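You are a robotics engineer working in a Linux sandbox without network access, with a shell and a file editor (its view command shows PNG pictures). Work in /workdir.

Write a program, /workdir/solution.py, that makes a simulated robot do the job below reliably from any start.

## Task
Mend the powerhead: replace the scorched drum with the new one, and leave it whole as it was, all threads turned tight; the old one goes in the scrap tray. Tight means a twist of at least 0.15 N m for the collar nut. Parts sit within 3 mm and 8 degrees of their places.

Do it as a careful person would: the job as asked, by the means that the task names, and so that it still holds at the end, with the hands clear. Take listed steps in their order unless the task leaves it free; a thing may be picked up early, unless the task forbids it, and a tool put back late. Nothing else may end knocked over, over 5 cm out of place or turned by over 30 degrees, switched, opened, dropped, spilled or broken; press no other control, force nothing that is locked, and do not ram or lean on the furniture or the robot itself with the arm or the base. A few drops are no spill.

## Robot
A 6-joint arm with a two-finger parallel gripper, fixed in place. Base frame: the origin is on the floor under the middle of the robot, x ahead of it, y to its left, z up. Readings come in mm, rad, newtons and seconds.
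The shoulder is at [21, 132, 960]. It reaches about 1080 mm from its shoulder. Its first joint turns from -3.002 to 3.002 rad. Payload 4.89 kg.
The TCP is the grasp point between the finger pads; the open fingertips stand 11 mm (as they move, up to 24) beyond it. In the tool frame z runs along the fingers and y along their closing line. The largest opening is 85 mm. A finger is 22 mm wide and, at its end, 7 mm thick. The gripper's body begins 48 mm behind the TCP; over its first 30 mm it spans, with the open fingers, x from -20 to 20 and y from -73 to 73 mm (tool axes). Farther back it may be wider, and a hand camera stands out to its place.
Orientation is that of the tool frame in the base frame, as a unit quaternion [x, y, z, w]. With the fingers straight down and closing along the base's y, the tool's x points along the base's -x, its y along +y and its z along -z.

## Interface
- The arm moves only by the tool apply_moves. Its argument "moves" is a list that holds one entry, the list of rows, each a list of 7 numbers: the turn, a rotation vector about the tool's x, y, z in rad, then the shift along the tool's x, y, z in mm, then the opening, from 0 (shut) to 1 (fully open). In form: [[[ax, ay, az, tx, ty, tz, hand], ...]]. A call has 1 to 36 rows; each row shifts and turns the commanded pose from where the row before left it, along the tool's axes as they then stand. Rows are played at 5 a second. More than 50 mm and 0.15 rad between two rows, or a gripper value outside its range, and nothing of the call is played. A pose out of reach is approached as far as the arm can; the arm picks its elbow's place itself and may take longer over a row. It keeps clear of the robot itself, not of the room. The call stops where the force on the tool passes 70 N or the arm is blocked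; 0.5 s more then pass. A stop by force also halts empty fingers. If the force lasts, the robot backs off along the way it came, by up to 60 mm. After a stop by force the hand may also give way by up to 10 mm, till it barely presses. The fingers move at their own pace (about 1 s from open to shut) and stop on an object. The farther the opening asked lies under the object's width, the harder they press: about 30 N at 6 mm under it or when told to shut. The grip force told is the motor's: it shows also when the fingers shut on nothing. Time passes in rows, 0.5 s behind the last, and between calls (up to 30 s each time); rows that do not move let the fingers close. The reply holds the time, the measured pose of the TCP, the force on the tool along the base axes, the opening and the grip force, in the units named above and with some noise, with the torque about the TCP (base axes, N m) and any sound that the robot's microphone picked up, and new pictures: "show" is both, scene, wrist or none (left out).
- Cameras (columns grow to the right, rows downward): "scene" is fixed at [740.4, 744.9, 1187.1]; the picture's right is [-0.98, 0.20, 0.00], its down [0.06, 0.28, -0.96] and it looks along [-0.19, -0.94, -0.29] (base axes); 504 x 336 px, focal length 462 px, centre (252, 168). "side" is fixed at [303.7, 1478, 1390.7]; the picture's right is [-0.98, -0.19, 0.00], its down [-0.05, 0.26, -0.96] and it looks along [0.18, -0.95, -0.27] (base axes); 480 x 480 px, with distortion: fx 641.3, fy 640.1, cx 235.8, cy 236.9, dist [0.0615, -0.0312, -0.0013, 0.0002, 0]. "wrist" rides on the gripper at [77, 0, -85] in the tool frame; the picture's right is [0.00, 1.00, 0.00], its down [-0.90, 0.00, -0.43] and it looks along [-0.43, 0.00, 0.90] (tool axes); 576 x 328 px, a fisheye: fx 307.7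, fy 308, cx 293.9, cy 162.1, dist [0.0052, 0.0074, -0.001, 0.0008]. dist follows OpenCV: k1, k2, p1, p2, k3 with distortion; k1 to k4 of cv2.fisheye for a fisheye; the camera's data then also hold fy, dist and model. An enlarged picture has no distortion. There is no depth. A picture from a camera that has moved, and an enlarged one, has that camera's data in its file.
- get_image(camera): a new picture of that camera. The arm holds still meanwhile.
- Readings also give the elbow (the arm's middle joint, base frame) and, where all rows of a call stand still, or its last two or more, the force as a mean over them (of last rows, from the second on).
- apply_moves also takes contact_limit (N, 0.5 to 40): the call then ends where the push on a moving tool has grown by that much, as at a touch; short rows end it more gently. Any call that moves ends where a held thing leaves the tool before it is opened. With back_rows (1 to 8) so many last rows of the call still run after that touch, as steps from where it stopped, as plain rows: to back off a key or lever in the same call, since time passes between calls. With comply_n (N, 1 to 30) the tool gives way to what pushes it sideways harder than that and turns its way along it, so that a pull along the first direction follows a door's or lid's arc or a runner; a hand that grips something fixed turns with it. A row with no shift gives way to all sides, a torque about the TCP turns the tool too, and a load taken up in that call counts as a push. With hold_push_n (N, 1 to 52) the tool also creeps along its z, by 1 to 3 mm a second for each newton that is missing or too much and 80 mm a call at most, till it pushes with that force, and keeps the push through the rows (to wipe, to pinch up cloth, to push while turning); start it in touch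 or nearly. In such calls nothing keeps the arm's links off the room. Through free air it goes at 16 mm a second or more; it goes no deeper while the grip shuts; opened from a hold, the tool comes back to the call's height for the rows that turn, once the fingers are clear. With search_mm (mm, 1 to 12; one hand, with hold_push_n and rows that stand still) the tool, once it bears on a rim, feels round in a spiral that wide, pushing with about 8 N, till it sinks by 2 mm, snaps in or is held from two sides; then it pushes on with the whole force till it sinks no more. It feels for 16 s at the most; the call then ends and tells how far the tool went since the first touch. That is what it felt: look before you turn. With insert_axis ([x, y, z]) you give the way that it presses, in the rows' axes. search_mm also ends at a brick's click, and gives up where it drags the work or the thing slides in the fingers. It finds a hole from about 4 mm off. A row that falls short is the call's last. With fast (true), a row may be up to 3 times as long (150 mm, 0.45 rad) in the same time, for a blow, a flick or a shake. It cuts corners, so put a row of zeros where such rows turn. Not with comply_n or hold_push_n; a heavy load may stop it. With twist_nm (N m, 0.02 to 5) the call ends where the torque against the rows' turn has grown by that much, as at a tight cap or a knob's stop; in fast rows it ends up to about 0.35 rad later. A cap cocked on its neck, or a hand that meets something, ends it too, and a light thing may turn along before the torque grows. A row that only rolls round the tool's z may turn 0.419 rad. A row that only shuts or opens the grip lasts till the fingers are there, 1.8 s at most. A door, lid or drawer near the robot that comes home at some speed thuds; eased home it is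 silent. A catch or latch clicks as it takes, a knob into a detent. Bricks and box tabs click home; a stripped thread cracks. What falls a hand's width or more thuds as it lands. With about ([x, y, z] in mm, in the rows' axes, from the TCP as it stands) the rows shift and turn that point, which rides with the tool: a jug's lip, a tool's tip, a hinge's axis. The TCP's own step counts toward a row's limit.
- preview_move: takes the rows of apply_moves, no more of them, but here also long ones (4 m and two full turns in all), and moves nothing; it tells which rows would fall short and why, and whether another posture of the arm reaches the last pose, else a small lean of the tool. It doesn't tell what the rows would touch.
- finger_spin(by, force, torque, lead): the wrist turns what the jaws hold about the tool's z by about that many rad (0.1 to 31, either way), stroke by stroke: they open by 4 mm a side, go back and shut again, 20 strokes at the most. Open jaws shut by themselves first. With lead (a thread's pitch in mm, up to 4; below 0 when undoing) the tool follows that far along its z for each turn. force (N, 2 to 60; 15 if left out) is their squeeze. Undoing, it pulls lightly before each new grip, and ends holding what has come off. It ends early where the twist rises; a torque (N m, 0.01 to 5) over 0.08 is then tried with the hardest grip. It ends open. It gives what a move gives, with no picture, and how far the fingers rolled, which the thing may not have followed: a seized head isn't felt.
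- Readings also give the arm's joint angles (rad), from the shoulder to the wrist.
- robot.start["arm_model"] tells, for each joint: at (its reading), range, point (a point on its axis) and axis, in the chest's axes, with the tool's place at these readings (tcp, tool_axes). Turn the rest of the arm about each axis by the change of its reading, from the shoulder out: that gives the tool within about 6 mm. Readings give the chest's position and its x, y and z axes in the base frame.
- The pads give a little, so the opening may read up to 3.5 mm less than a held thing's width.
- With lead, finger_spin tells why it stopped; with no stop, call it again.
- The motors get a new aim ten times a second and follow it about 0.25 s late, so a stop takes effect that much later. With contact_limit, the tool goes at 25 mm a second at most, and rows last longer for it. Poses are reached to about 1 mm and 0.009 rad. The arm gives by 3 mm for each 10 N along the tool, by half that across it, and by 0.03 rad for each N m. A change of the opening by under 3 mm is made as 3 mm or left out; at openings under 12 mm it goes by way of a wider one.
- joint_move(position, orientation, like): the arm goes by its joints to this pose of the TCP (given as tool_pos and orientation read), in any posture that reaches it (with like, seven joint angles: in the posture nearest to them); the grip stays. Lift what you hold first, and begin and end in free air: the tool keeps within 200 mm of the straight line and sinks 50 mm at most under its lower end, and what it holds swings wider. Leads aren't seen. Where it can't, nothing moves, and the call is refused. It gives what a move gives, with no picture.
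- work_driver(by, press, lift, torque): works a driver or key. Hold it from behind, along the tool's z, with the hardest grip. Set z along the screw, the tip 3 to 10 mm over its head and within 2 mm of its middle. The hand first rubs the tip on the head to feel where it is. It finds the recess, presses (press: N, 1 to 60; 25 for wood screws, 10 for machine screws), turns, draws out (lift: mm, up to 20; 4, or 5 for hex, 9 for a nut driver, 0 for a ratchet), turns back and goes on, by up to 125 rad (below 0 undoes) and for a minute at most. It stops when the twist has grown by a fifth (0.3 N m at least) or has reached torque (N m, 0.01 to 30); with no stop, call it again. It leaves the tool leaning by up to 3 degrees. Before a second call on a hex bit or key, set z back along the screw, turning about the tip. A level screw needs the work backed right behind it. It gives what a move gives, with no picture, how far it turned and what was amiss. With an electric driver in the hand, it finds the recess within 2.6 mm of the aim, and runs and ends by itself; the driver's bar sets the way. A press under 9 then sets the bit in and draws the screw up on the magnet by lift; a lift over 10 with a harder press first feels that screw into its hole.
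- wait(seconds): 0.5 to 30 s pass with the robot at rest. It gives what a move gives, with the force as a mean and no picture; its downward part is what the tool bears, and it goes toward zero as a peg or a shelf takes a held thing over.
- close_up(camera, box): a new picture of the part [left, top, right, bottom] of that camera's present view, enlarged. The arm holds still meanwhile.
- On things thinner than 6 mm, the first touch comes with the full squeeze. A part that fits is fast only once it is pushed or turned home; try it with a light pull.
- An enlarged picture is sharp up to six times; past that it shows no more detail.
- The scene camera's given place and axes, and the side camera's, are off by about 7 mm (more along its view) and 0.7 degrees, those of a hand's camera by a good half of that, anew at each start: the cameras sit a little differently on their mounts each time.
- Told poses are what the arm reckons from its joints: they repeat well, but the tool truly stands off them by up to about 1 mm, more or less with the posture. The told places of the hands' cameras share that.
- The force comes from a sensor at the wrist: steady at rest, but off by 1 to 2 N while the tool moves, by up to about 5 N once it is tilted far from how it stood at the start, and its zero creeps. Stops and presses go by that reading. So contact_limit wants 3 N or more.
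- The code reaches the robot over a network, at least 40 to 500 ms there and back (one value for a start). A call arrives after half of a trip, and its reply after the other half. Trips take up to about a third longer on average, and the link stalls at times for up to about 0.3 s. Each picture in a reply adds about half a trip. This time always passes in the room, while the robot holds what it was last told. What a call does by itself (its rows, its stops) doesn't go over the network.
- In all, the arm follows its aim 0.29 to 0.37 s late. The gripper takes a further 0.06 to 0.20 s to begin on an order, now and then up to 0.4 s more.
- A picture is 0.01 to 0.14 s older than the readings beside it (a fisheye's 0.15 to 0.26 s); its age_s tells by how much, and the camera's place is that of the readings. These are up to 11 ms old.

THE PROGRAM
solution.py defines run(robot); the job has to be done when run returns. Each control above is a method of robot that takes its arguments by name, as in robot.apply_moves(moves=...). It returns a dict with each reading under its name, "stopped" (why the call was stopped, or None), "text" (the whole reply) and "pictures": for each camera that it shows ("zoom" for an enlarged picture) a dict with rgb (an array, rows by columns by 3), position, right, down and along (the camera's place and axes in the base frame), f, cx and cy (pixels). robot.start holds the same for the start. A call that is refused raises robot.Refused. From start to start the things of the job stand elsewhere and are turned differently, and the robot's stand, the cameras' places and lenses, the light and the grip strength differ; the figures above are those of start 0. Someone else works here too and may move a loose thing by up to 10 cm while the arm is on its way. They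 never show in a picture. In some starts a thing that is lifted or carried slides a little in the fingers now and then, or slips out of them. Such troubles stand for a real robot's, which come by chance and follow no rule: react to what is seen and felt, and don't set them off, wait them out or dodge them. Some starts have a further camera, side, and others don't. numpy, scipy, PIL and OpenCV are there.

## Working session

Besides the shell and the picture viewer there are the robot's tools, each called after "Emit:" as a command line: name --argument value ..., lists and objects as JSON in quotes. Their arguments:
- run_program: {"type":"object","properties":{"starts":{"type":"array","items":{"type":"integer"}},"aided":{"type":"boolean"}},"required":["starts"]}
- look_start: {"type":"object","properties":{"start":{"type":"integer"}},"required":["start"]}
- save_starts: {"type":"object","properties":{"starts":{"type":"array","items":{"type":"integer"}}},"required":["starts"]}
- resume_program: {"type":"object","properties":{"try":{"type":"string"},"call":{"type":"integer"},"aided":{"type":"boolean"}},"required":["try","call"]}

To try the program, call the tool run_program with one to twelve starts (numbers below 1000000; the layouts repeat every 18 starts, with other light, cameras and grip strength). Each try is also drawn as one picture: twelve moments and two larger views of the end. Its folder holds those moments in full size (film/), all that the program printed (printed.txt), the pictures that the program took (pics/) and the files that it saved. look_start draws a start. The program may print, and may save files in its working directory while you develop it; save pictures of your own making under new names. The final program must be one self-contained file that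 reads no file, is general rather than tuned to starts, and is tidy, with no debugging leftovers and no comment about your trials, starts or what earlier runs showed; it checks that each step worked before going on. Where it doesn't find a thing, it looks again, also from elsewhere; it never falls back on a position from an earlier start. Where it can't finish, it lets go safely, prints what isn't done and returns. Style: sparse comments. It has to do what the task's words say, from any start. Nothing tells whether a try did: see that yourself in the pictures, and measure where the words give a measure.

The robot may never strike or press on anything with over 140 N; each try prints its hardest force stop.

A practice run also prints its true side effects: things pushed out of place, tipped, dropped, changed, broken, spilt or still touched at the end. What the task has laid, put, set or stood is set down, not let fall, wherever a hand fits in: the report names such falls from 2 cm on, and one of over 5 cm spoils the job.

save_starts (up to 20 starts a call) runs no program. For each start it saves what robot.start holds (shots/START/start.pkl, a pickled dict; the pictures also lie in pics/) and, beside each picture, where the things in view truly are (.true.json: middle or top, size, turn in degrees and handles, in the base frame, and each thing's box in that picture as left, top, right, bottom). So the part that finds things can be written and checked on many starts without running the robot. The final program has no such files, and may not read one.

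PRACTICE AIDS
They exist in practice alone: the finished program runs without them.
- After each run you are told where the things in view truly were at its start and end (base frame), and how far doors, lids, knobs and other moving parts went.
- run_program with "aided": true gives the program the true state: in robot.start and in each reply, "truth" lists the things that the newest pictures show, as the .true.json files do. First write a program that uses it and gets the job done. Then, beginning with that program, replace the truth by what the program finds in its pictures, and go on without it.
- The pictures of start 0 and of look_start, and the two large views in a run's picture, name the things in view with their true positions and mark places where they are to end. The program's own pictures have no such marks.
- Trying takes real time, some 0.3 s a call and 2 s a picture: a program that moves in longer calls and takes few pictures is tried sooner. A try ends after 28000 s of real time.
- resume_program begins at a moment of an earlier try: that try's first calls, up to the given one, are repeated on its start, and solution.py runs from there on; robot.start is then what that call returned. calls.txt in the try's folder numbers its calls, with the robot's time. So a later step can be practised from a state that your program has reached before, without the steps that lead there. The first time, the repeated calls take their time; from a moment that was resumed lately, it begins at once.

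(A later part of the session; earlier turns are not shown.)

```bash
cd /workdir && cat src/c_bench.py src/d_find.py
```

```text
# ---------------------------------------------------------------- the powerhead and its parts

# The powerhead's frame: u from the crankshaft towards the studs, v towards the leaflet, z above the bench.
STUDS = (77., 125.)
STUD_TOP = 144.
SHAFT_TOP = 126.3
HUB_TOP = 114.
BLOCK = (13.8, 0., 146.)
BOARD_TOP = 10.
TRAY_RIM, TRAY_FLOOR = 28., 4.
LEAFLET_SLOPE = 0.54
FRONT_EDGE = -112.
BENCH_GUESS = 720.
STATIONS = [*((u, -40, 240) for u in (-270, -120, 30, 180, 330, 480)), (120, 120, 300), (-20, 120, 300)]
THREAD = 7.6
PITCH = 1.25
TWIST_AIMED, TWIST_NEEDED = 0.28, 0.2
COLLAR_SNAP = 1.2
SCORCHED_BLUE = 1.12

# Blocks: the ranges of u, v and z, and a radius by which they are widened.
POWERHEAD_BLOCKS = [
    (-900, 900, -200, 400, -30, 0, 0), (-88, 168, -73, 73, 0, 12, 0), (-50, 130, -70, 70, 0, 40, 0),
    (-58, 147, -55, 55, 0, 85, 0), (48, 82, -72, -55, 0, 72, 0), (0, 78, 55, 90, 0, 80, 0),
    (-51, -45, -46, 46, 0, 106, 0), (-51, 60, 40, 46, 0, 106, 0), (58, 141, -26, 45, 0, 106, 0),
    (0, 0, 0, 0, 0, 100, 29), (0, 0, 0, 0, 0, SHAFT_TOP, 5), *((u, u, 0, 0, 0, STUD_TOP, 4) for u in STUDS),
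    (-85, -58, -36, 36, 30, 72, 0), (-130, -130, -26, 26, 41, 59, 9), *((-130, -85, v, v, 41, 59, 9) for v in (-26, 26))]
LEAFLET_BLOCKS = [(-215, 215, LEAFLET_SLOPE * z - 3, 170, 0, z + 18, 0) for z in range(0, 270, 18)]
BOARD_BLOCKS = [(-80, 80, -50, 50, 0, BOARD_TOP, 0), (-64, -38, 3, 46, 0, 18, 0), *((u, u, -23, -23, 0, 16, 3) for u in (-50, 0))]
TRAY_BLOCKS = [(-65, 65, -55, 55, 0, TRAY_FLOOR, 0), *((u, u, -54, 54, 0, TRAY_RIM, 2) for u in (-63, 63)),
               *((-64, 64, v, v, 0, TRAY_RIM, 2) for v in (-53, 53))]

SLOTS = [oblong(2.65, 48, at=(7 * k, 0)) for k in (-1, 0, 1)]
LABEL = rim(oblong(46, 12))
VENTS = join(*map(rim, SLOTS))
NUT_FACE = join(rim(hexagon(19)), ring(8.6))
COVER_FACE = join(LABEL, VENTS + [-46.7, 0, -14, 0, 0])
COVER_WHOLE = join(COVER_FACE, rim(oblong(194, 92, at=(32.2, 0)), -14))
SHAFT_END = join(ring(7.4), ring(10, -1.3))
TRAY = join(rim(oblong(130, 110)), rim(oblong(124, 104)))
BOARD = rim(oblong(160, 100))


class Frame:
    def __init__(self, origin, yaw):
        self.origin, self.yaw = origin, yaw

    def at(self, u, v, z=0.):
        return self.origin + turn(self.yaw) @ [u, v, z]

    def local(self, points):
        return (points - self.origin) @ turn(self.yaw)


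class Obstacles:
    """Groups of blocks, each in a frame of its own."""

    def __init__(self, groups):
        self.groups = [(frame, np.array(blocks, float).T) for frame, blocks in groups]
        self.bottoms, self.tops = (np.concatenate([b[k] + frame.origin[2] for frame, b in self.groups]) for k in (4, 5))

    def beside(self, points):
        """Level distance from each point to each block, below zero inside."""
        distances = []
        for frame, (u0, u1, v0, v1, _, _, radius) in self.groups:
            u, v = frame.local(points).T[:2, :, None]
            du, dv = np.maximum(u0 - u, u - u1), np.maximum(v0 - v, v - v1)
            distances.append(np.hypot(du.clip(0), dv.clip(0)) + np.maximum(du, dv).clip(max=0) - radius)
        return np.hstack(distances)

    def gaps(self, points):
        z = points[:, 2:]
        return np.hypot(self.beside(points).clip(0), z - np.clip(z, self.bottoms, self.tops)).min(1)

    def floors(self, points, margin=0.):
        return np.where(self.beside(points) <= margin, self.tops, self.tops[0]).max(1)

    def sunk(self, points):
        """The share of the points that lie well inside a block."""
        z = points[:, 2:]
        return ((self.beside(points) < -1.5) & (z < self.tops - 2) & (z > self.bottoms + 2)).any(1).mean()

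    def flat(self, place, radius):
        return self.floors(place[None], radius)[0] == self.floors(place[None], -radius / 2)[0]

    def overhang(self, points):
        return ((self.beside(points) < 8) & (self.bottoms > points[:, 2].max())).any()

    def support(self, place, radius):
        """Height of what a thing of that radius would lie on."""
        return np.median(self.floors(place + 0.8 * radius * heading(fan(0, 2.5, 1))))


@dataclass(eq=False)
class Part:
    name: str
    outline: np.ndarray
    shape: Shape
    width: float            # between the fingers
    depth: float            # how far below its top the fingertips go
    seat: float             # height of its top when fitted
    period: float = 0.      # turn after which it looks the same; 0 if round
    reversible: bool = False
    ahead: float = 0.       # from its top's middle to where it is gripped
    home: np.ndarray = None
    pos: np.ndarray = None  # its top's middle, as last seen
    axes: np.ndarray = None
    lost: bool = False
    wall: float = 0.        # radius of a wall that can be gripped from the open side

    def __post_init__(self):
        self.height = -self.shape.cloud[:, 2].min()
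        self.radius = np.hypot(*self.outline[:, :2].T).max()
        corners, top, bottom = self.shape.solid[-1]
        self.girth, self.band = 2 * np.hypot(*corners[0]), np.linspace(top, bottom, 12)

    @property
    def yaw(self):
        return np.arctan2(self.axes[1, 0], self.axes[0, 0])

    @property
    def upright(self):
        return self.axes[2, 2] > np.cos(0.03)

    def put(self, pos, yaw):
        self.pos, self.axes = np.array(pos), turn(yaw)

    def middle(self):
        return self.pos + self.axes @ self.shape.middle

    def cloud(self):
        return self.pos + self.shape.cloud @ self.axes.T

    def grip_point(self):
        return self.pos + self.axes @ [self.ahead, 0, tip_length(self.width) - self.depth]

    def grip_turns(self):
        """The tool's yaws, from the part's own, at which the fingers meet it squarely."""
        return np.array([0, np.pi]) if self.ahead else np.pi / 2 + np.arange(0, 6.2, self.period or SIXTH / 2)

    def blocks(self):
        return [(*corners[:, 0].take([1, 0]), *corners[:, 1].take([2, 0]), bottom, top, 0) if len(corners) == 4
                else (0, 0, 0, 0, bottom, top, np.hypot(*corners[0])) for corners, top, bottom in self.shape.solid]

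    def attitudes(self):
        """Ways to lie, about a quarter of a radian apart."""
        most = 1.1 if self.ahead else np.pi / 2 if self.reversible else np.pi
        spins = np.arange(0, self.period - 0.01, SIXTH / 3) if self.period else [0.]
        return [Rot.from_rotvec(tilt * hinge).as_matrix() @ turn(spin) for tilt in np.arange(0, most + 0.01, np.pi / 12)
                for hinge in heading(np.linspace(0, 2 * np.pi, max(round(22 * np.sin(tilt)), 1), endpoint=False))
                for spin in spins]


def make_nut():
    shape = Shape([(hexagon(19), 0, -11.5), (circle(24), -11.5, -13)], [(circle(8.6), 1, -14)])
    return Part('collar nut', join(NUT_FACE, ring(24, -11.5, True)), shape, 19, 10, 145, SIXTH)


def make_cover():
    marks = [(oblong(46, 12), 1, -0.3), *((slot + [-46.7, 0], -13, -14.3) for slot in SLOTS),
             *((circle(9, at=(u - BLOCK[0], 0)), -13, -20) for u in STUDS)]
    shape = Shape([(oblong(52, 26), 0, -14), (oblong(194, 92, at=(32.2, 0)), -14, -40)], marks)
    return Part('clutch cover', COVER_FACE, shape, 26, 12, BLOCK[2], 2 * np.pi, ahead=14)


def make_collar():
    shape = Shape([(circle(18), 0, -11)], [(circle(11), 1, -12)])
    return Part('retaining collar', join(ring(18), ring(11), ring(18, -11, True)), shape, 18, 6.2, 128, reversible=True)


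def make_washer():
    shape = Shape([(circle(30), 0, -5.5)], [(circle(27), 1, -3.5), (circle(11), 1, -7)])
    return Part('cup washer', join(ring(29.7), ring(27), ring(11, -3.5)), shape, 30, 4.8, 120.4)


def make_sprocket():
    shape = Shape([(circle(36), 0, -9)], [(hexagon(21.8), 1, -10)])
    return Part('rim sprocket', join(ring(36), rim(hexagon(21.8))), shape, 36, 8, 113, SIXTH, reversible=True)


def make_drum(name):
    shape = Shape([(hexagon(21), 0, -10), (circle(68), -10, -27.5)], [(circle(16.8), 1, -28), (circle(62), -13, -28)])
    return Part(name, join(rim(hexagon(20.9)), ring(16.9), ring(68, -10)[::3]), shape, 21, 9.2, HUB_TOP, SIXTH, wall=32.5)


# ---------------------------------------------------------------- finding things

class Workplace:
    """Knows where things are, looks for them, and takes the hand among them."""

    def __init__(self, robot):
        self.robot = robot
        self.arm = Arm(robot)
        self.frame = self.board = self.tray = self.leaflet = self.shaft = self.studs = None
        self.nuts = [make_nut(), make_nut()]
        self.cover, self.collar, self.washer, self.sprocket = make_cover(), make_collar(), make_washer(), make_sprocket()
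        self.old_drum, self.new_drum = make_drum('scorched drum'), make_drum('new drum')
        self.parts = [*self.nuts, self.cover, self.collar, self.washer, self.sprocket, self.old_drum, self.new_drum]
        self.held = None
        self.grasp = self.grasp_axes = self.grasp_width = None
        self.earlier = {station: [] for station in STATIONS}

    @property
    def front(self):
        """The tool's yaw with the camera on the side away from the leaflet."""
        return self.frame.yaw - np.pi / 2

    def z(self, height):
        return self.frame.origin[2] + height

    def known(self, but=None):
        return [part for part in self.parts if part.pos is not None and not part.lost and part not in (but, self.held)]

    def obstacles(self, but=None):
        groups = [(self.frame, POWERHEAD_BLOCKS), (self.board, BOARD_BLOCKS), (self.tray, TRAY_BLOCKS), (self.leaflet, LEAFLET_BLOCKS)]
        groups += [(Frame(part.pos, part.yaw), part.blocks()) for part in self.known(but)]
        return Obstacles([group for group in groups if group[0]])

    def check_grip(self):
        if self.held and abs(self.arm.width - self.grasp_width) > 4.5:
            raise Slipped(f'the {self.held.name} is not in the fingers')

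    def load(self):
        """Points on the held part, in the tool's axes."""
        return self.grasp + self.held.shape.cloud @ self.grasp_axes.T if self.held else np.zeros((0, 3))

    def safe_heights(self, poses):
        things = self.obstacles()
        cloud = join(hand_cloud(self.arm.opening, self.arm.width), self.load())
        margin = 12 if self.held and self.held is not self.cover else 20
        clouds = [cloud @ tool_axes(pose[3], pose[4:]).T for pose in poses]
        return np.array([(things.floors(pose[:3] + c, 14) - c[:, 2]).max() + margin for pose, c in zip(poses, clouds)])

    def travel(self, pos, yaw, lean=NO_LEAN):
        """Go over whatever is in the way; a part is carried no higher than that needs."""
        arm = self.arm
        goal = np.array([*pos, yaw, *lean])
        stride = 25 if self.held else 40
        count = int(max(apart(arm.aim, pos) / stride, np.linalg.norm(goal[3:] - arm.aim[3:]) / 0.13))
        way = np.linspace(arm.aim, goal, count + 2) if count else np.zeros((0, 7))
        if count:
            need = maximum_filter1d(self.safe_heights(way), 3)
            floor = slice(None, None, count + 1 if self.held else 1)
            need[floor] = np.maximum(need, way[:, 2])[floor]
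            way[:, 2] = np.minimum(np.maximum.accumulate(need), np.maximum.accumulate(need[::-1])[::-1])
        arm.follow([*way, goal], step=35 if self.held else 45, rest=2)
        self.check_grip()

    def viewpoint(self, pos):
        pos = self.arm.within_reach(pos)
        return self.arm.within_reach(level(pos, max(pos[2], *self.safe_heights([np.array([*pos, self.front, *NO_LEAN])]))))

    # ---- the powerhead

    def places_to_try(self):
        middle = level(self.arm.shoulder, BENCH_GUESS + 100)
        pics = self.robot.start['pictures']
        patches = [biggest_patch(View(pics[name]), red, middle, 1100, 0.2) for name in ('scene', 'wrist', 'side') if name in pics]
        places = [place for place, area in patches if area > 6000]
        return places + [middle + turn(a) @ [650, 0, 0] for a in (0, -0.7, 0.7, -1.4, 1.4, -2.1, 2.1)]

    def find_powerhead(self):
        arm = self.arm
        height = max(arm.pos[2], BENCH_GUESS + 340)
        for place in self.places_to_try():
            for _ in range(2):
                away = level(place - arm.shoulder, 0)
                distance = np.linalg.norm(away)
                stand = arm.shoulder + away * np.clip(distance - 40, 420, 780) / distance
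                arm.move(level(stand, height), np.pi + np.arctan2(away[1], away[0]), rest=2)
                view = arm.picture()
                middle, area = biggest_patch(view, red, level(place, BENCH_GUESS + 132), 350, 0.5)
                if area < 8000:
                    break
                fit = best(match(view, COVER_WHOLE, along_sight(view, middle, BENCH_GUESS + BLOCK[2] + dz), 70, 0.6,
                                 fan(0, np.pi, 0.05)) for dz in (-30, 0, 30))
                fit = best(match(view, COVER_WHOLE, along_sight(view, fit.pos, fit.pos[2] + dz), 4, 1.5,
                                 fan(fit.yaw, 0.04, 0.01)) for dz in range(-20, 21, 4))
                show('overview', fit)  #DBG
                if fit.score > 0.4:
                    yaw = nearest(fit.yaw, arm.yaw + np.pi / 2)
                    self.frame = Frame(fit.pos - turn(yaw) @ BLOCK, yaw)
                    return
                place = middle
        raise Trouble('the powerhead was not found')

    def feel_height(self):
        arm, block = self.arm, self.frame.at(*BLOCK)
        arm.opening = 17.
        arm.move(level(block, arm.pos[2]), self.front)
        arm.move(block + UP * 50)
        if not arm.move(block - UP * 5, step=4, touch=4):
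            raise Trouble('the cover was not felt')
        arm.shift(UP * 3)
        arm.shift(-UP * 6, step=1, touch=3)
        self.frame.origin[2] = arm.pos[2] - tip_length(arm.width) - BLOCK[2]

    def calibrate(self):
        """Find the error of the camera's mount, and the nuts, from views all round the cover."""
        arm, frame = self.arm, self.frame
        outlines = [LABEL, VENTS, NUT_FACE, NUT_FACE]
        marks = np.array([frame.at(*BLOCK), frame.at(-32.9, 0, 132)] + [frame.at(u, 0, 145) for u in STUDS])
        yaws = [frame.yaw] * 4
        pics = []
        arm.shift(UP * 26)
        arm.opening = FULL_OPEN
        for u, z, quarters, radius in ((0, 196, 0, 60), (45, 196, -1, 70), (45, 280, 0, 105), (45, 196, 1, 70), (100, 196, 0, 55)):
            arm.move(frame.at(u, 0, z), self.front + quarters * np.pi / 2, rest=2)
            pics.append(arm.close_up(frame.at(u, 0, 140), radius).pic)

        def sharpness(mount):
            view = View(pics[0], mount)
            return sum(match(view, outlines[k], marks[k], 14, 3, fan(frame.yaw, 0.02, 0.01)).score for k in (0, 1))

        mount = max((np.array([0, 0, d, 0, 0, 0.]) for d in range(-15, 16, 3)), key=sharpness)
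        for span in (14, 3, 1.5):
            sightings = []
            for pic in pics:
                view = View(pic, mount)
                for k, outline in enumerate(outlines):
                    if view.shows(marks[k] + outline[:, :3] @ turn(frame.yaw).T):
                        slack = SIXTH / 2 if k > 1 and span > 2 else 0.02
                        fit = measure(view, outline, marks[k], span, yaws[k], slack)
                        if fit.score > 0.45:
                            sightings.append((pic, k, view.pixel(fit.pos), fit))

            def misses(x):
                points = marks + np.column_stack([x[6:].reshape(-1, 2), np.zeros(4)])
                errors = [(View(pic, x[:6]).pixel(points[k]) - pixel) * np.linalg.norm(points[k] - pic['position'])
                          / pic['f'] / 0.1 for pic, k, pixel, _ in sightings]
                return np.concatenate([*errors, x[:3] / 4, x[3:6] / 0.008])

            if len(sightings) < 7 or len({k for _, k, _, _ in sightings}) < 4:
                raise Trouble('the cover and its nuts could not be made out')
            solved = least_squares(misses, np.append(mount, np.zeros(8)), loss='soft_l1', x_scale='jac')
            mount = solved.x[:6]
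            marks[:, :2] += solved.x[6:].reshape(-1, 2)
            yaws = [best(s[3] for s in sightings if s[1] == k).yaw for k in range(4)]
            note('calib', mount[:3], np.degrees(mount[3:]), len(sightings), 'rms', np.sqrt(np.mean(solved.fun[:-6] ** 2)) * 0.1, np.array([s[3].score for s in sightings]))  #DBG
        if np.median(np.abs(solved.fun)) > 2.5 or abs(apart(marks[2], marks[3]) - 48) > 1.5:
            raise Trouble('the views of the cover do not agree')
        arm.mount = mount
        line = marks[3] - marks[1]
        yaw = nearest(np.arctan2(line[1], line[0]), frame.yaw)
        self.frame = Frame(level(marks[2:].mean(0) - turn(yaw) @ [np.mean(STUDS), 0, 0], frame.origin[2]), yaw)
        DBG['frame'] = self.frame  #DBG
        note('frame', self.frame.origin, np.degrees(yaw), [loc(m) for m in marks])  #DBG
        pickle.dump((self.frame.origin, yaw, mount, marks), open('calib.pkl', 'wb'))  #DBG
        self.studs = marks[2:]
        self.shaft = self.frame.at(0, 0)
        for nut, place, nut_yaw in zip(self.nuts, self.studs, yaws[2:]):
            nut.put(place, nut_yaw)
        self.cover.put(marks[0], yaw)
        for part in (self.collar, self.washer, self.sprocket, self.old_drum):
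            part.put(self.frame.at(0, 0, part.seat), yaw)

    def measure_shaft(self):
        top = level(self.shaft, self.z(SHAFT_TOP))
        self.arm.opening = 50.
        for height in (45, 60, 35):
            self.travel(top + UP * height, self.front)
            fit = measure(self.arm.close_up(top, 16), SHAFT_END, top, 3, res=9)
            show('shaft', fit)  #DBG
            if fit.score > 0.4:
                self.shaft = fit.pos
                return
        raise Trouble('the crankshaft was not made out')

    # ---- the bench

    def look_from(self, station):
        if not self.held:
            self.arm.opening = FULL_OPEN
        self.travel(self.arm.within_reach(self.frame.at(*station)), self.front)
        return self.arm.picture()

    def survey(self, stations):
        """Keep pictures of the bench, to tell later where something has come to lie."""
        for station in stations:
            self.earlier[station].append(self.look_from(station))

    def find_board(self):
        fit = best(measure(self.earlier[station][0], BOARD, self.frame.at(290, 0, BOARD_TOP), 110, self.frame.yaw, 0.6, 2)
                   for station in STATIONS[3:5])
        show('board', fit)  #DBG
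        if fit.score > 0.4:
            self.board = Frame(level(fit.pos, self.z(0)), fit.yaw)

    def find_leaflet(self):
        """Seek the pose in which the margin of its panel is whitest against what lies round it."""
        def border(out):
            return np.array([(u, -1.5 * out, 0) for u in range(-195, 196, 30)]
                            + [(side * (210 + out), LEAFLET_SLOPE * z, z) for side in (-1, 1) for z in range(10, 100, 15)])

        places = np.array([self.frame.at(u, v) for u in range(-120, 220, 7) for v in range(70, 250, 6)])
        fits = []
        for yaw in fan(self.frame.yaw, 0.45, 0.03):
            contrast = 0
            for station in STATIONS[:5]:
                inner, outer = (self.earlier[station][0].colours(places[:, None] + border(out) @ turn(yaw).T).min(-1) for out in (-5, 5))
                contrast += (inner - outer > 70).mean(1) / 5
            fits.append(Fit(places[contrast.argmax()], yaw, contrast.max()))
        fit = best(fits)
        show('leaflet', fit, 'clutch leaflet')  #DBG
        if fit.score > 0.2:
            self.leaflet = Frame(fit.pos, fit.yaw)

    def upright_match(self, part, view, station):
        return match(view, part.outline, self.frame.at(station[0], 0, part.height), 110, 1.5, fan(0, part.period / 2, 0.12))

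    def find_new_drum(self):
        drum = self.new_drum
        fit = best(self.upright_match(drum, self.earlier[station][0], station) for station in STATIONS[:6])
        show('new drum', fit)  #DBG
        drum.put(fit.pos, fit.yaw)
        drum.lost = fit.score < 0.35

    def sight_tray(self, view):
        around = level(self.tray.origin if self.tray else view.pos, self.z(TRAY_RIM))
        middle, area = biggest_patch(view, green, around, 220, 0.5)
        if area < 2500:
            return False
        fit = measure(view, TRAY, middle, 45, self.frame.yaw, np.pi / 2, 2)
        show(f'tray {area}', fit, 'scrap tray')  #DBG
        if fit.score > 0.3:
            self.tray = Frame(level(fit.pos, self.z(0)), fit.yaw)
        return fit.score > 0.3

    def find_tray(self):
        if not any(self.sight_tray(self.look_from(station)) for station in STATIONS):
            raise Trouble('the scrap tray was not found')

    def see(self, part, span, slack=SIXTH / 2):
        view = self.arm.close_up(part.pos, part.radius + span + 6)
        return measure(view, part.outline, part.pos, span, part.yaw, min(slack, part.period / 2))

    def leads(self, part):
        """Places where the part may lie, the likeliest first."""
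        things, middle = self.obstacles(part), part.middle()
        last = level(middle, min(middle[2], things.support(middle, part.radius) + part.shape.size / 2))
        yield last
        for station in sorted(STATIONS, key=lambda station: apart(self.frame.at(*station), last)):
            view = self.look_from(station)
            spots = list(changes(self.earlier[station], view, self.frame.at(station[0], station[1] + 40), part.radius))
            note('changes', station, [loc(p)[:2].round().tolist() for p in spots])  #DBG
            rays = [np.linspace(view.pos, spot, 150) for spot in spots]
            hits = [ray[np.argmax(things.gaps(ray) < gap)] for ray in rays for gap in (part.shape.size / 2, 1)]
            yield from sorted(hits, key=lambda hit: apart(hit, last))
            fit = self.upright_match(part, view, station)
            if fit.score > 0.4:
                yield fit.pos + turn(fit.yaw) @ part.shape.middle

    def views_of(self, place, size, things):
        """Close views from three sides from which little hides the place."""
        arm = self.arm
        u, v, z = self.frame.local(place)
        arm.opening = FULL_OPEN
        stands = [self.viewpoint(self.frame.at(u + du, v + dv, z + 40 + size))
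                  for du, dv in ((-65, 50), (0, -30), (65, 50), (-75, 85), (75, 85), (0, 20), (0, 90))]

        def hidden(stand):
            eye = stand + tool_axes(self.front) @ arm.lens_pos
            return sum(things.gaps(np.linspace(place + 8 * UP + aside, eye, 40)[3:]).min() == 0
                       for aside in 0.3 * size * heading(fan(0, 2.5, 1.25)))

        views = []
        for stand in sorted(stands, key=hidden)[:3]:
            self.travel(stand, self.front)
            views.append(arm.close_up(place, size))
        return views

    def is_twin(self, part, middle, axes, views):
        """Whether what was found is the other nut or the other drum."""
        if any(other.height == part.height and apart(other.middle(), middle) < part.radius for other in self.known(part)):
            return True
        if part not in (self.old_drum, self.new_drum):
            return False
        inside = middle + join(*(k * part.shape.turned(axes) for k in (0.5, 0.7, 0.85)))
        _, g, b = sum(view.colours(inside).sum(0) for view in views)
        note('blue', round(b / g, 2))  #DBG
        return (b > SCORCHED_BLUE * g) != (part is self.old_drum)

    def inspect(self, part, place):
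        """Tell whether the part lies at about that place, and note how."""
        things, shape = self.obstacles(part), part.shape
        span = 30 + shape.size / 4
        views = self.views_of(place, shape.size + span, things)
        score, middle, axes = locate(views, shape, place, span, part.attitudes(), things)
        note('inspect', part.name, DBG['shots'], 'at', loc(place), f's={score:.2f}', loc(middle), 'tilt', round(np.degrees(np.arccos(axes[2, 2]))), true(part.name))  #DBG
        if score < 0.45 or self.is_twin(part, middle, axes, views):
            return False
        if part.reversible and axes[2, 2] < 0:
            axes = axes * [1, -1, -1]
        part.pos, part.axes = middle - axes @ shape.middle, axes
        resting = things.support(middle, part.radius) + part.height
        if axes[2, 2] > np.cos(0.25 if things.flat(middle, part.radius) else 0.03 + 0.9 / shape.size):
            part.put(level(part.pos, resting) if abs(part.pos[2] - resting) < 2.5 else part.pos, part.yaw)
        return True

    def search(self, part):
        tried = []
        for place in self.leads(part):
            if all(np.linalg.norm(place - other) > 18 for other in tried):
                if self.inspect(part, place):
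                    part.lost = False
                    return
                tried.append(place)
        raise Trouble(f'the {part.name} was not found')
```

```bash
cd /workdir && cat src/f_job.py src/dbg.py; cat dev/ed.py dev/lg.py dev/tr.py dev/ds.py
```

```text
# ---------------------------------------------------------------- the job

class Job(Handler):

    def get_ready(self):
        self.find_powerhead()
        self.feel_height()
        self.calibrate()
        self.survey(STATIONS)
        self.find_board()
        self.find_leaflet()
        if not self.sight_tray(self.earlier[STATIONS[0]][0]):
            self.find_tray()
        self.find_new_drum()
        at = self.frame.at
        shelf = self.board or Frame(at(280, -15, -BOARD_TOP), self.frame.yaw)
        self.sprocket.home, self.washer.home, self.collar.home = (
            shelf.at(u, v, BOARD_TOP) for u, v in ((-3, 23), (55, 27), (55, -25)))
        end = self.frame.local(shelf.origin)[0] + 80
        self.nuts[0].home, self.nuts[1].home, self.cover.home = at(end + 45, 30), at(end + 45, -30), at(end + 190, 25)

    # ---- taking apart

    def regrip_rows(self, way):
        """Open, turn back for a stroke that way, and shut on the nut again, with the pull or push on it eased."""
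        arm = self.arm
        arm.opening = self.held.width + 9
        back = np.trunc(arm.room(-way) / SIXTH) * SIXTH
        rows = arm.still() + arm.roll_rows(back, np.clip(0.2 * (arm.force[2] - 1), -0.8, 0.8)) + arm.still()
        arm.opening = 0.
        return rows + arm.still()

    def unscrew(self, nut):
        arm = self.arm
        left = (self.z(nut.seat + THREAD) - self.carried().pos[2]) / PITCH * 2 * np.pi
        for _ in range(14):
            if left < 2 and not arm.shift(UP * 4, step=1, touch=5) and arm.force[2] > -4:
                return
            rows = self.regrip_rows(1) if arm.room(1) < 1 else []
            stroke = arm.room(1)
            arm.play(rows + arm.roll_rows(0.3, step=0.1) + arm.roll_rows(stroke - 0.3, stroke * PITCH / 2 / np.pi))
            self.check_grip()
            left -= stroke
        raise Trouble('a collar nut does not come off')

    def pick(self, part):
        self.take(part)
        threaded = part in self.nuts and any(np.linalg.norm(self.carried().pos - stud) < THREAD + 4 for stud in self.studs)
        if threaded:
            self.unscrew(part)
        self.lift_out()
        if threaded:
            self.arm.roll_to(self.front)

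    def park(self, part):
        self.pick(part)
        self.set_down(part.home, self.usual_yaw(part))

    def take_off(self, part):
        self.again(part, lambda: self.park(part))
        if part is self.cover:
            self.survey(STATIONS[5:0:-1] + STATIONS[:5:-1])

    def in_tray(self, drum):
        view = self.look_from(STATIONS[0])
        if not self.sight_tray(view):
            self.find_tray()
            view = self.arm.picture()
        fit = measure(view, drum.outline, self.tray.at(0, 0, TRAY_FLOOR + drum.height), 30, drum.yaw, SIXTH / 2, 3)
        show('in tray', fit, drum.name)  #DBG
        drum.lost = fit.score < 0.35
        if not drum.lost:
            drum.put(fit.pos, fit.yaw)
        return not drum.lost

    def over_tray(self, height):
        """The place in the tray for the held drum, and the lean with which the arm reaches that high over it."""
        arm = self.arm
        place = self.tray.at(0, 0, TRAY_FLOOR)
        outward = level(place - arm.shoulder, 0) / apart(place, arm.shoulder)
        for angle in np.arange(0, 0.7, 0.03):
            lean, spot = np.cross(outward, UP) * angle, place - outward * (8 if angle else 0)
            high = self.resting_tcp(spot + UP * height, tool_axes(self.front, lean))
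            if arm.reaches(high, lean):
                return spot, lean, high
        raise Trouble('the scrap tray is out of reach')

    def scrap(self):
        drum = self.old_drum

        def step():
            self.pick(drum)
            for _ in range(4):
                _, lean, high = self.over_tray(65)
                self.travel(high, self.front, lean)
                expected = self.tray.origin
                if not self.sight_tray(self.arm.picture()):
                    self.find_tray()
                if apart(expected, self.tray.origin) < 8:
                    break
            place, lean, _ = self.over_tray(65)
            self.set_down(place, self.front, lean)
            if not self.in_tray(drum):
                raise Retry('the scorched drum is not in the tray')

        self.again(drum, step)

    # ---- putting together

    def follow_slide(self):
        """See whether the held part has slid along the fingers, and allow for it."""
        arm, part = self.arm, self.carried()
        view = arm.close_up(part.pos, part.radius + 9)
        self.carried()
        fit = measure(view, part.outline, part.pos, 1.5, part.yaw)
        show(f'inhand {part.name} {apart(fit.pos, part.pos):.2f}', fit, part.name)  #DBG
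        if fit.score > 0.4 and apart(fit.pos, part.pos) < 0.6:
            return
        slid = best(match(view, part.outline, part.pos - UP * d, 0.4, 5, (part.yaw,)) for d in np.arange(-1, part.depth, 0.4))
        show(f'SLID {part.name} {slid.pos[2] - part.pos[2]:.2f}', slid, part.name)  #DBG
        if slid.score > 0.4:
            self.grasp = (slid.pos - arm.pos) @ arm.axes

    def lower_onto(self, axis, gates, seat):
        """Lower the held part along an axis, lined up anew above each gate, until its top is at seat."""
        arm, part = self.arm, self.held

        def at(top):
            return level(axis, self.z(top)) - tool_axes(arm.aim[3]) @ self.grasp

        def short():
            return self.carried().pos[2] - self.z(seat)

        self.follow_slide()
        for attempt in range(3):
            for gate in gates:
                above = at(gate + part.height + 2)
                if above[2] < arm.aim[2] + 4 and not arm.move(above, step=4, touch=6):
                    arm.settle(above)
            arm.move(at(seat - 3.8), step=2, touch=6)
            if 1 < short() < 4:
                arm.move(at(seat - 1.5), step=2, rest=2)
            note('lowered', part.name, 'short', round(short(), 1), 'xy', loc(part.pos) - loc(axis), arm.force)  #DBG
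            if short() < 1.2:
                return
            if attempt == 1:
                arm.play(arm.still(2), hold_push_n=9., search_mm=2.5)
                arm.aim = arm.pose.copy()
            else:
                arm.shift(UP * 2)
        self.park(part)
        raise Retry(f'the {part.name} does not go home')

    def bring_over(self, axis, top, yaw):
        self.travel(level(axis, self.z(top + self.held.height + 14)) - tool_axes(yaw) @ self.grasp, yaw)

    def check_seated(self, part, axis, seat):
        part.put(level(axis, self.z(seat)), self.carried().yaw)
        self.withdraw(part.width)
        fit = self.see(part, 4, 0.15)
        show(f'fitted {part.name} {apart(fit.pos, axis):.2f}', fit, part.name)  #DBG
        if fit.score < 0.35 or apart(fit.pos, axis) > 1.8:
            part.lost = True
            raise Retry(f'the {part.name} does not sit right')
        part.put(part.pos, fit.yaw)

    def fit(self, part, axis, gates, yaw=0., proud=0.):
        def step():
            self.pick(part)
            hand = self.usual_yaw(part)
            if part.period:
                hand = nearest(yaw + self.arm.yaw - self.carried().yaw, hand, part.period)
            self.bring_over(axis, gates[0], hand)
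            self.lower_onto(axis, gates, part.seat + proud)
            self.check_seated(part, axis, part.seat + proud)

        self.again(part, step)

    def fit_new_drum(self):
        self.measure_shaft()
        self.fit(self.new_drum, self.shaft, [SHAFT_TOP - 8], self.frame.yaw)

    def holds_fast(self, part):
        """Try the part with a light pull; if it comes along, it stays in the fingers."""
        arm = self.arm
        self.take(part)
        start, idle = arm.aim[:3].copy(), min(arm.force[2], 0)
        for _ in range(5):
            arm.shift(UP, rest=2)
            if arm.force[2] < idle - 2.5:
                arm.move(start)
                self.withdraw(part.width)
                return True
        return False

    def fit_collar(self):
        arm, collar = self.arm, self.collar
        for push in (30, 38, 38):
            self.fit(collar, self.shaft, [SHAFT_TOP], proud=COLLAR_SNAP)
            collar.put(level(self.shaft, self.z(collar.seat)), collar.yaw)
            arm.opening = 8.
            tips_on_top = collar.pos + UP * tip_length(arm.opening)
            arm.move(tips_on_top + UP * 6, rest=3)
            arm.move(tips_on_top - UP * 0.5 * push, step=1, touch=push)
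            arm.move(tips_on_top + UP * 14)
            if self.again(collar, lambda: self.holds_fast(collar)):
                return
        raise Trouble('the retaining collar does not snap home')

    def tighten(self):
        """Turn on in small steps until the twist is there, or the jaws begin to ride over the nut's corners."""
        arm = self.arm
        *opened, shut = self.regrip_rows(-1)
        arm.play(opened)
        idle, twist = arm.torque[2], 0.
        arm.play([shut])
        width = arm.width
        for _ in range(24):
            arm.play(arm.roll_rows(-0.05))
            twist = max(twist, arm.torque[2] - idle)
            if twist > TWIST_AIMED or arm.width > width + 1:
                break
        note('twist', round(twist, 2), 'idle', idle, width, arm.width, arm.reply['grip_force'])  #DBG
        return twist > TWIST_NEEDED

    def screw_on(self, nut, stud):
        arm = self.arm

        def step():
            self.pick(nut)
            self.bring_over(stud, STUD_TOP, self.front)
            arm.roll_to(arm.yaw_limits(arm.pos)[1])
            self.lower_onto(stud, [STUD_TOP], nut.seat + THREAD + 0.6)
            arm.shift(-UP * 0.8)
            for count in range(12):
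                rows = self.regrip_rows(-1) if count else []
                stroke = arm.room(-1)
                arm.play(rows + arm.roll_rows(stroke, stroke * PITCH / 2 / np.pi, 0.41 if count < 6 else 0.1), twist_nm=0.12)
                self.check_grip()
                if arm.stopped and self.tighten():
                    self.check_seated(nut, stud, nut.seat)
                    arm.roll_to(self.front)
                    return
            raise Retry('a collar nut does not get tight')

        self.again(nut, step)

    def finish(self):
        if not self.in_tray(self.old_drum):
            self.scrap()

    def steps(self):
        return [
            ('find the powerhead, the tray and the new drum', self.get_ready),
            ('undo the outer collar nut', lambda: self.take_off(self.nuts[1])),
            ('undo the inner collar nut', lambda: self.take_off(self.nuts[0])),
            ('take off the cover', lambda: self.take_off(self.cover)),
            ('take off the retaining collar', lambda: self.take_off(self.collar)),
            ('take off the cup washer', lambda: self.take_off(self.washer)),
            ('take off the rim sprocket', lambda: self.take_off(self.sprocket)),
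            ('put the scorched drum in the tray', self.scrap),
            ('fit the new drum', self.fit_new_drum),
            ('fit the rim sprocket', lambda: self.fit(self.sprocket, self.shaft, [SHAFT_TOP, HUB_TOP], self.new_drum.yaw)),
            ('fit the cup washer', lambda: self.fit(self.washer, self.shaft, [SHAFT_TOP])),
            ('push on the retaining collar', self.fit_collar),
            ('fit the cover', lambda: self.fit(self.cover, self.frame.at(*BLOCK), [STUD_TOP], self.frame.yaw)),
            ('tighten the inner collar nut', lambda: self.screw_on(self.nuts[0], self.studs[0])),
            ('tighten the outer collar nut', lambda: self.screw_on(self.nuts[1], self.studs[1])),
            ('check the scrap tray', self.finish)]

    def stand_clear(self):
        """Lower whatever is held until it touches, let go, and raise the hand."""
        arm = self.arm
        if self.held:
            try:
                arm.shift(-UP * 250, step=4, touch=4)
            except Slipped:
                pass
            self.withdraw(arm.width)
        arm.move(arm.within_reach(level(arm.aim, max(arm.aim[2], BENCH_GUESS + 240))))


def run(robot):
    job = Job(robot)
    DBG['job'] = job; plan_drops(robot)  #DBG
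    todo = job.steps()
    try:
        while todo:
            note('=====', todo[0][0])  #DBG
            todo[0][1]()
            todo.pop(0)
        print('Done: the new drum is fitted, both nuts are tight, and the scorched drum is in the tray.')
    except (Trouble, robot.Refused) as trouble:
        print(f'Stopped: {trouble}. Not done:', '; '.join(name for name, _ in todo))
        note('STOP', trouble); robot.get_image(camera='scene')  #DBG
    try:
        job.stand_clear()
    except (Trouble, robot.Refused) as trouble:
        print('The hand could not be drawn clear:', trouble)

import pickle, sys, json  #DBG
DROPS = 0  #DBG
DBG = dict(frame=None, n=0, shots=0, truth=None, fire=False, left=0)  #DBG
np.set_printoptions(suppress=True, precision=2, linewidth=200)  #DBG
def note(*a):  #DBG
    with open('log.txt', 'a') as f: print(*a, file=f)  #DBG
def loc(p):  #DBG
    F = DBG['frame']  #DBG
    return np.round(p[:3] if F is None else F.local(np.array(p[:3])), 1)  #DBG
def trace(arm, n, options, last):  #DBG
    r = arm.reply  #DBG
    if DBG['fire'] and last:  #DBG
        DBG['fire'] = False; arm.stopped = 'FORCED: left the tool'; arm.opening = 0.  #DBG
    extra = {k: v for k, v in r.items() if k not in ('time_s','tool_pos','orientation','ft_force','torque','gripper_width','grip_force','joint angles','elbow','chest position','chest axes','text','pictures','truth','stopped','arm_model','mean force') and not k.startswith(('joints allow','stopped in'))}  #DBG
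    fr = sys._getframe(2); names = []  #DBG
    while fr and len(names) < 2:  #DBG
        if fr.f_code.co_name not in ('follow', 'move', 'shift', '<genexpr>'): names.append(fr.f_code.co_name)  #DBG
        fr = fr.f_back  #DBG
    note(f"  [{r['time_s']:.0f}] {'<'.join(names)} n={n} {list(options.values()) or ''} p={loc(arm.pos)} d={np.round(loc(arm.aim) - loc(arm.pos), 1)} yaw={np.degrees(arm.yaw):.0f} f={arm.force} tz={arm.torque[2]} w={arm.width} {arm.stopped[:48]} {extra or ''}")  #DBG
def note_truth(reply, arm):  #DBG
    DBG['shots'] += 1  #DBG
    DBG['truth'] = reply.get('truth')  #DBG
    with open('cams.txt', 'a') as f: print(json.dumps([DBG['shots'], list(reply['pictures']), list(arm.pos + arm.axes @ arm.lens_pos), DBG['truth'], list(arm.pos), arm.axes.tolist(), [list(map(float, p[k])) for p in reply['pictures'].values() for k in ('position', 'right', 'down', 'along')], 'wrist' in reply['pictures']]), file=f)  #DBG
def true(name):  #DBG
    return ' '.join(f"T{loc(np.array(t['centre']))} y{t['yaw']:.0f} t{t['tilt']} z{t['foot_top_z']}" for t in DBG['truth'] or [] if t['name'] == name and 'centre' in t)  #DBG
def show(tag, fit, name=''):  #DBG
    note(f"{tag} #{DBG['shots']}: {loc(fit.pos)} yaw={np.degrees(fit.yaw):.1f} s={fit.score:.2f} {true(name)}")  #DBG
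def plan_drops(robot):  #DBG
    DBG['rng'] = np.random.default_rng(int(abs(robot.start['pictures']['wrist']['rgb'].astype(int).sum())))  #DBG
    DBG['left'] = DROPS  #DBG
def sabotage(arm, rows):  #DBG
    job = DBG.get('job')  #DBG
    if DBG['left'] and job.held and len(rows) > 9 and sys._getframe(3).f_code.co_name != 'rescue' and sys._getframe(4).f_code.co_name != 'rescue' and DBG['rng'].random() < 0.45:  #DBG
        k = int(DBG['rng'].integers(1, len(rows) - 3))  #DBG
        DBG['left'] -= 1; DBG['fire'] = True  #DBG
        return rows[:k] + [row[:6] + [min(job.held.width + 25, 85)] for row in rows[k:k + 4]]  #DBG
    return rows  #DBG
def sub(f,*pairs):
    f='/workdir/src/'+f; s=open(f).read()
    for a,b in pairs:
        assert s.count(a)==1,(f,a,s.count(a))
        s=s.replace(a,b)
    open(f,'w').write(s)
def cut(f,a,b,new):
    f='/workdir/src/'+f; s=open(f).read(); i=s.index(a); j=s.index(b,i) if b else len(s)
    open(f,'w').write(s[:i]+new+s[j:])
import sys
run=sys.argv[1]
for s in sys.argv[2:]:
    print('#####',s)
    for l in open(f'runs/{run}_start{s}/log.txt'):
        if not l.startswith('  ['): print(l.rstrip()[:230])
import sys,re
run=sys.argv[1]
for s in sys.argv[2:]:
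    print('#####',s)
    L=open(f'runs/{run}_start{s}/log.txt').read().splitlines()
    step=''; on=False; prev=''
    for l in L:
        if l.startswith('====='): step=l; on=False; continue
        if l.startswith(('RETRY','inspect','rescue','STOP','changes')) and not on:
            on=True; print(step); print(prev[:260])
        if l.startswith('  ['): prev=l
        if on and not l.startswith(('  [','hold','gripped')): print(re.sub(r'\s+',' ',l)[:230])
"""dataset of inspections: views, place, truth"""
import sys,re; sys.path.insert(0,'/workdir/dev')
from o import *
np.set_printoptions(suppress=True,precision=1,linewidth=200)
MK={'collar nut':S.make_nut,'clutch cover':S.make_cover,'retaining collar':S.make_collar,'cup washer':S.make_washer,'rim sprocket':S.make_sprocket,'scorched drum':lambda:S.make_drum('scorched drum'),'new drum':lambda:S.make_drum('new drum')}
def shots(run):
    files=[f for f in sorted(glob.glob(run+'/pics/*.png'),key=lambda f:int(os.path.basename(f).split('_')[0])) if '/000_' not in f and 'scene' not in f]
    cams=[json.loads(l) for l in open(run+'/cams.txt')]
    return {c[0]:(f,c) for f,c in zip(files,cams)}
def view(run,sh,n):
    f,c=sh[n]; p=load(f); assert np.allclose(p['position'],c[6][0],atol=0.2),(run,n); p['position']=np.array(c[2]); return S.View(p,calib(run)[1])
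def cases(pattern):
    out=[]
    for run in sorted(glob.glob(pattern)):
        if not os.path.exists(run+'/calib.pkl'): continue
        sh=shots(run); F,_=calib(run); board=tray=None
        for l in open(run+'/log.txt'):
            m=re.match(r'(board|tray).* #\d+: \[(.*?)\] yaw=(\S+) s=(\S+)',l)
            if m and float(m[4])>0.3:
                p=np.array(m[2].split(),float); fr=(F.at(p[0],p[1],0),np.radians(float(m[3])))
                if m[1]=='board': board=fr
                else: tray=fr
            m=re.match(r'inspect (.*) (\d+) at \[(.*?)\]',l)
            if m:
                n=int(m[2]); place=np.array(m[3].split(),float)
                T=[t for k in (n,n-1,n-2) for t in sh[k][1][3] or [] if t['name']==m[1] and 'centre' in t]
                T=min(T,key=lambda t:np.linalg.norm(F.local(np.array(t['centre']))-place)) if T else None
                out.append(dict(run=run,n=n,name=m[1],place=place,board=board,tray=tray,true=None if T is None else (F.local(np.array(T['centre'])),T['tilt'])))
    return out
def things(c):
    F,_=calib(c['run']); g=[(F,S.POWERHEAD_BLOCKS)]
    for k,b in (('board',S.BOARD_BLOCKS),('tray',S.TRAY_BLOCKS)):
        if c[k]: g.append((S.Frame(*c[k]),b))
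    return S.Obstacles(g)
def overlay(views,shape,mid,ax,size=200,draw=True):
    ims=[]
    for v in views:
        im=v.pic['rgb'][...,::-1].copy()
        pts=shape.showing(ax,v.pos-mid)[0]
        q=v.pixel(pts+mid); c=q.mean(0); h=max(np.abs(q-c).max()*1.5,20); k=size/2/h
        im=cv2.warpAffine(im,np.array([[k,0,size/2-k*(c[0]-.5)],[0,k,size/2-k*(c[1]-.5)]]),(size,size),flags=cv2.INTER_CUBIC)
        if draw:
            for p in (q-c)*k+size/2:
                if 0<=p[0]<size and 0<=p[1]<size: im[int(p[1]),int(p[0])]=(0,0,255)
        ims.append(im)
    return np.hstack(ims)
```

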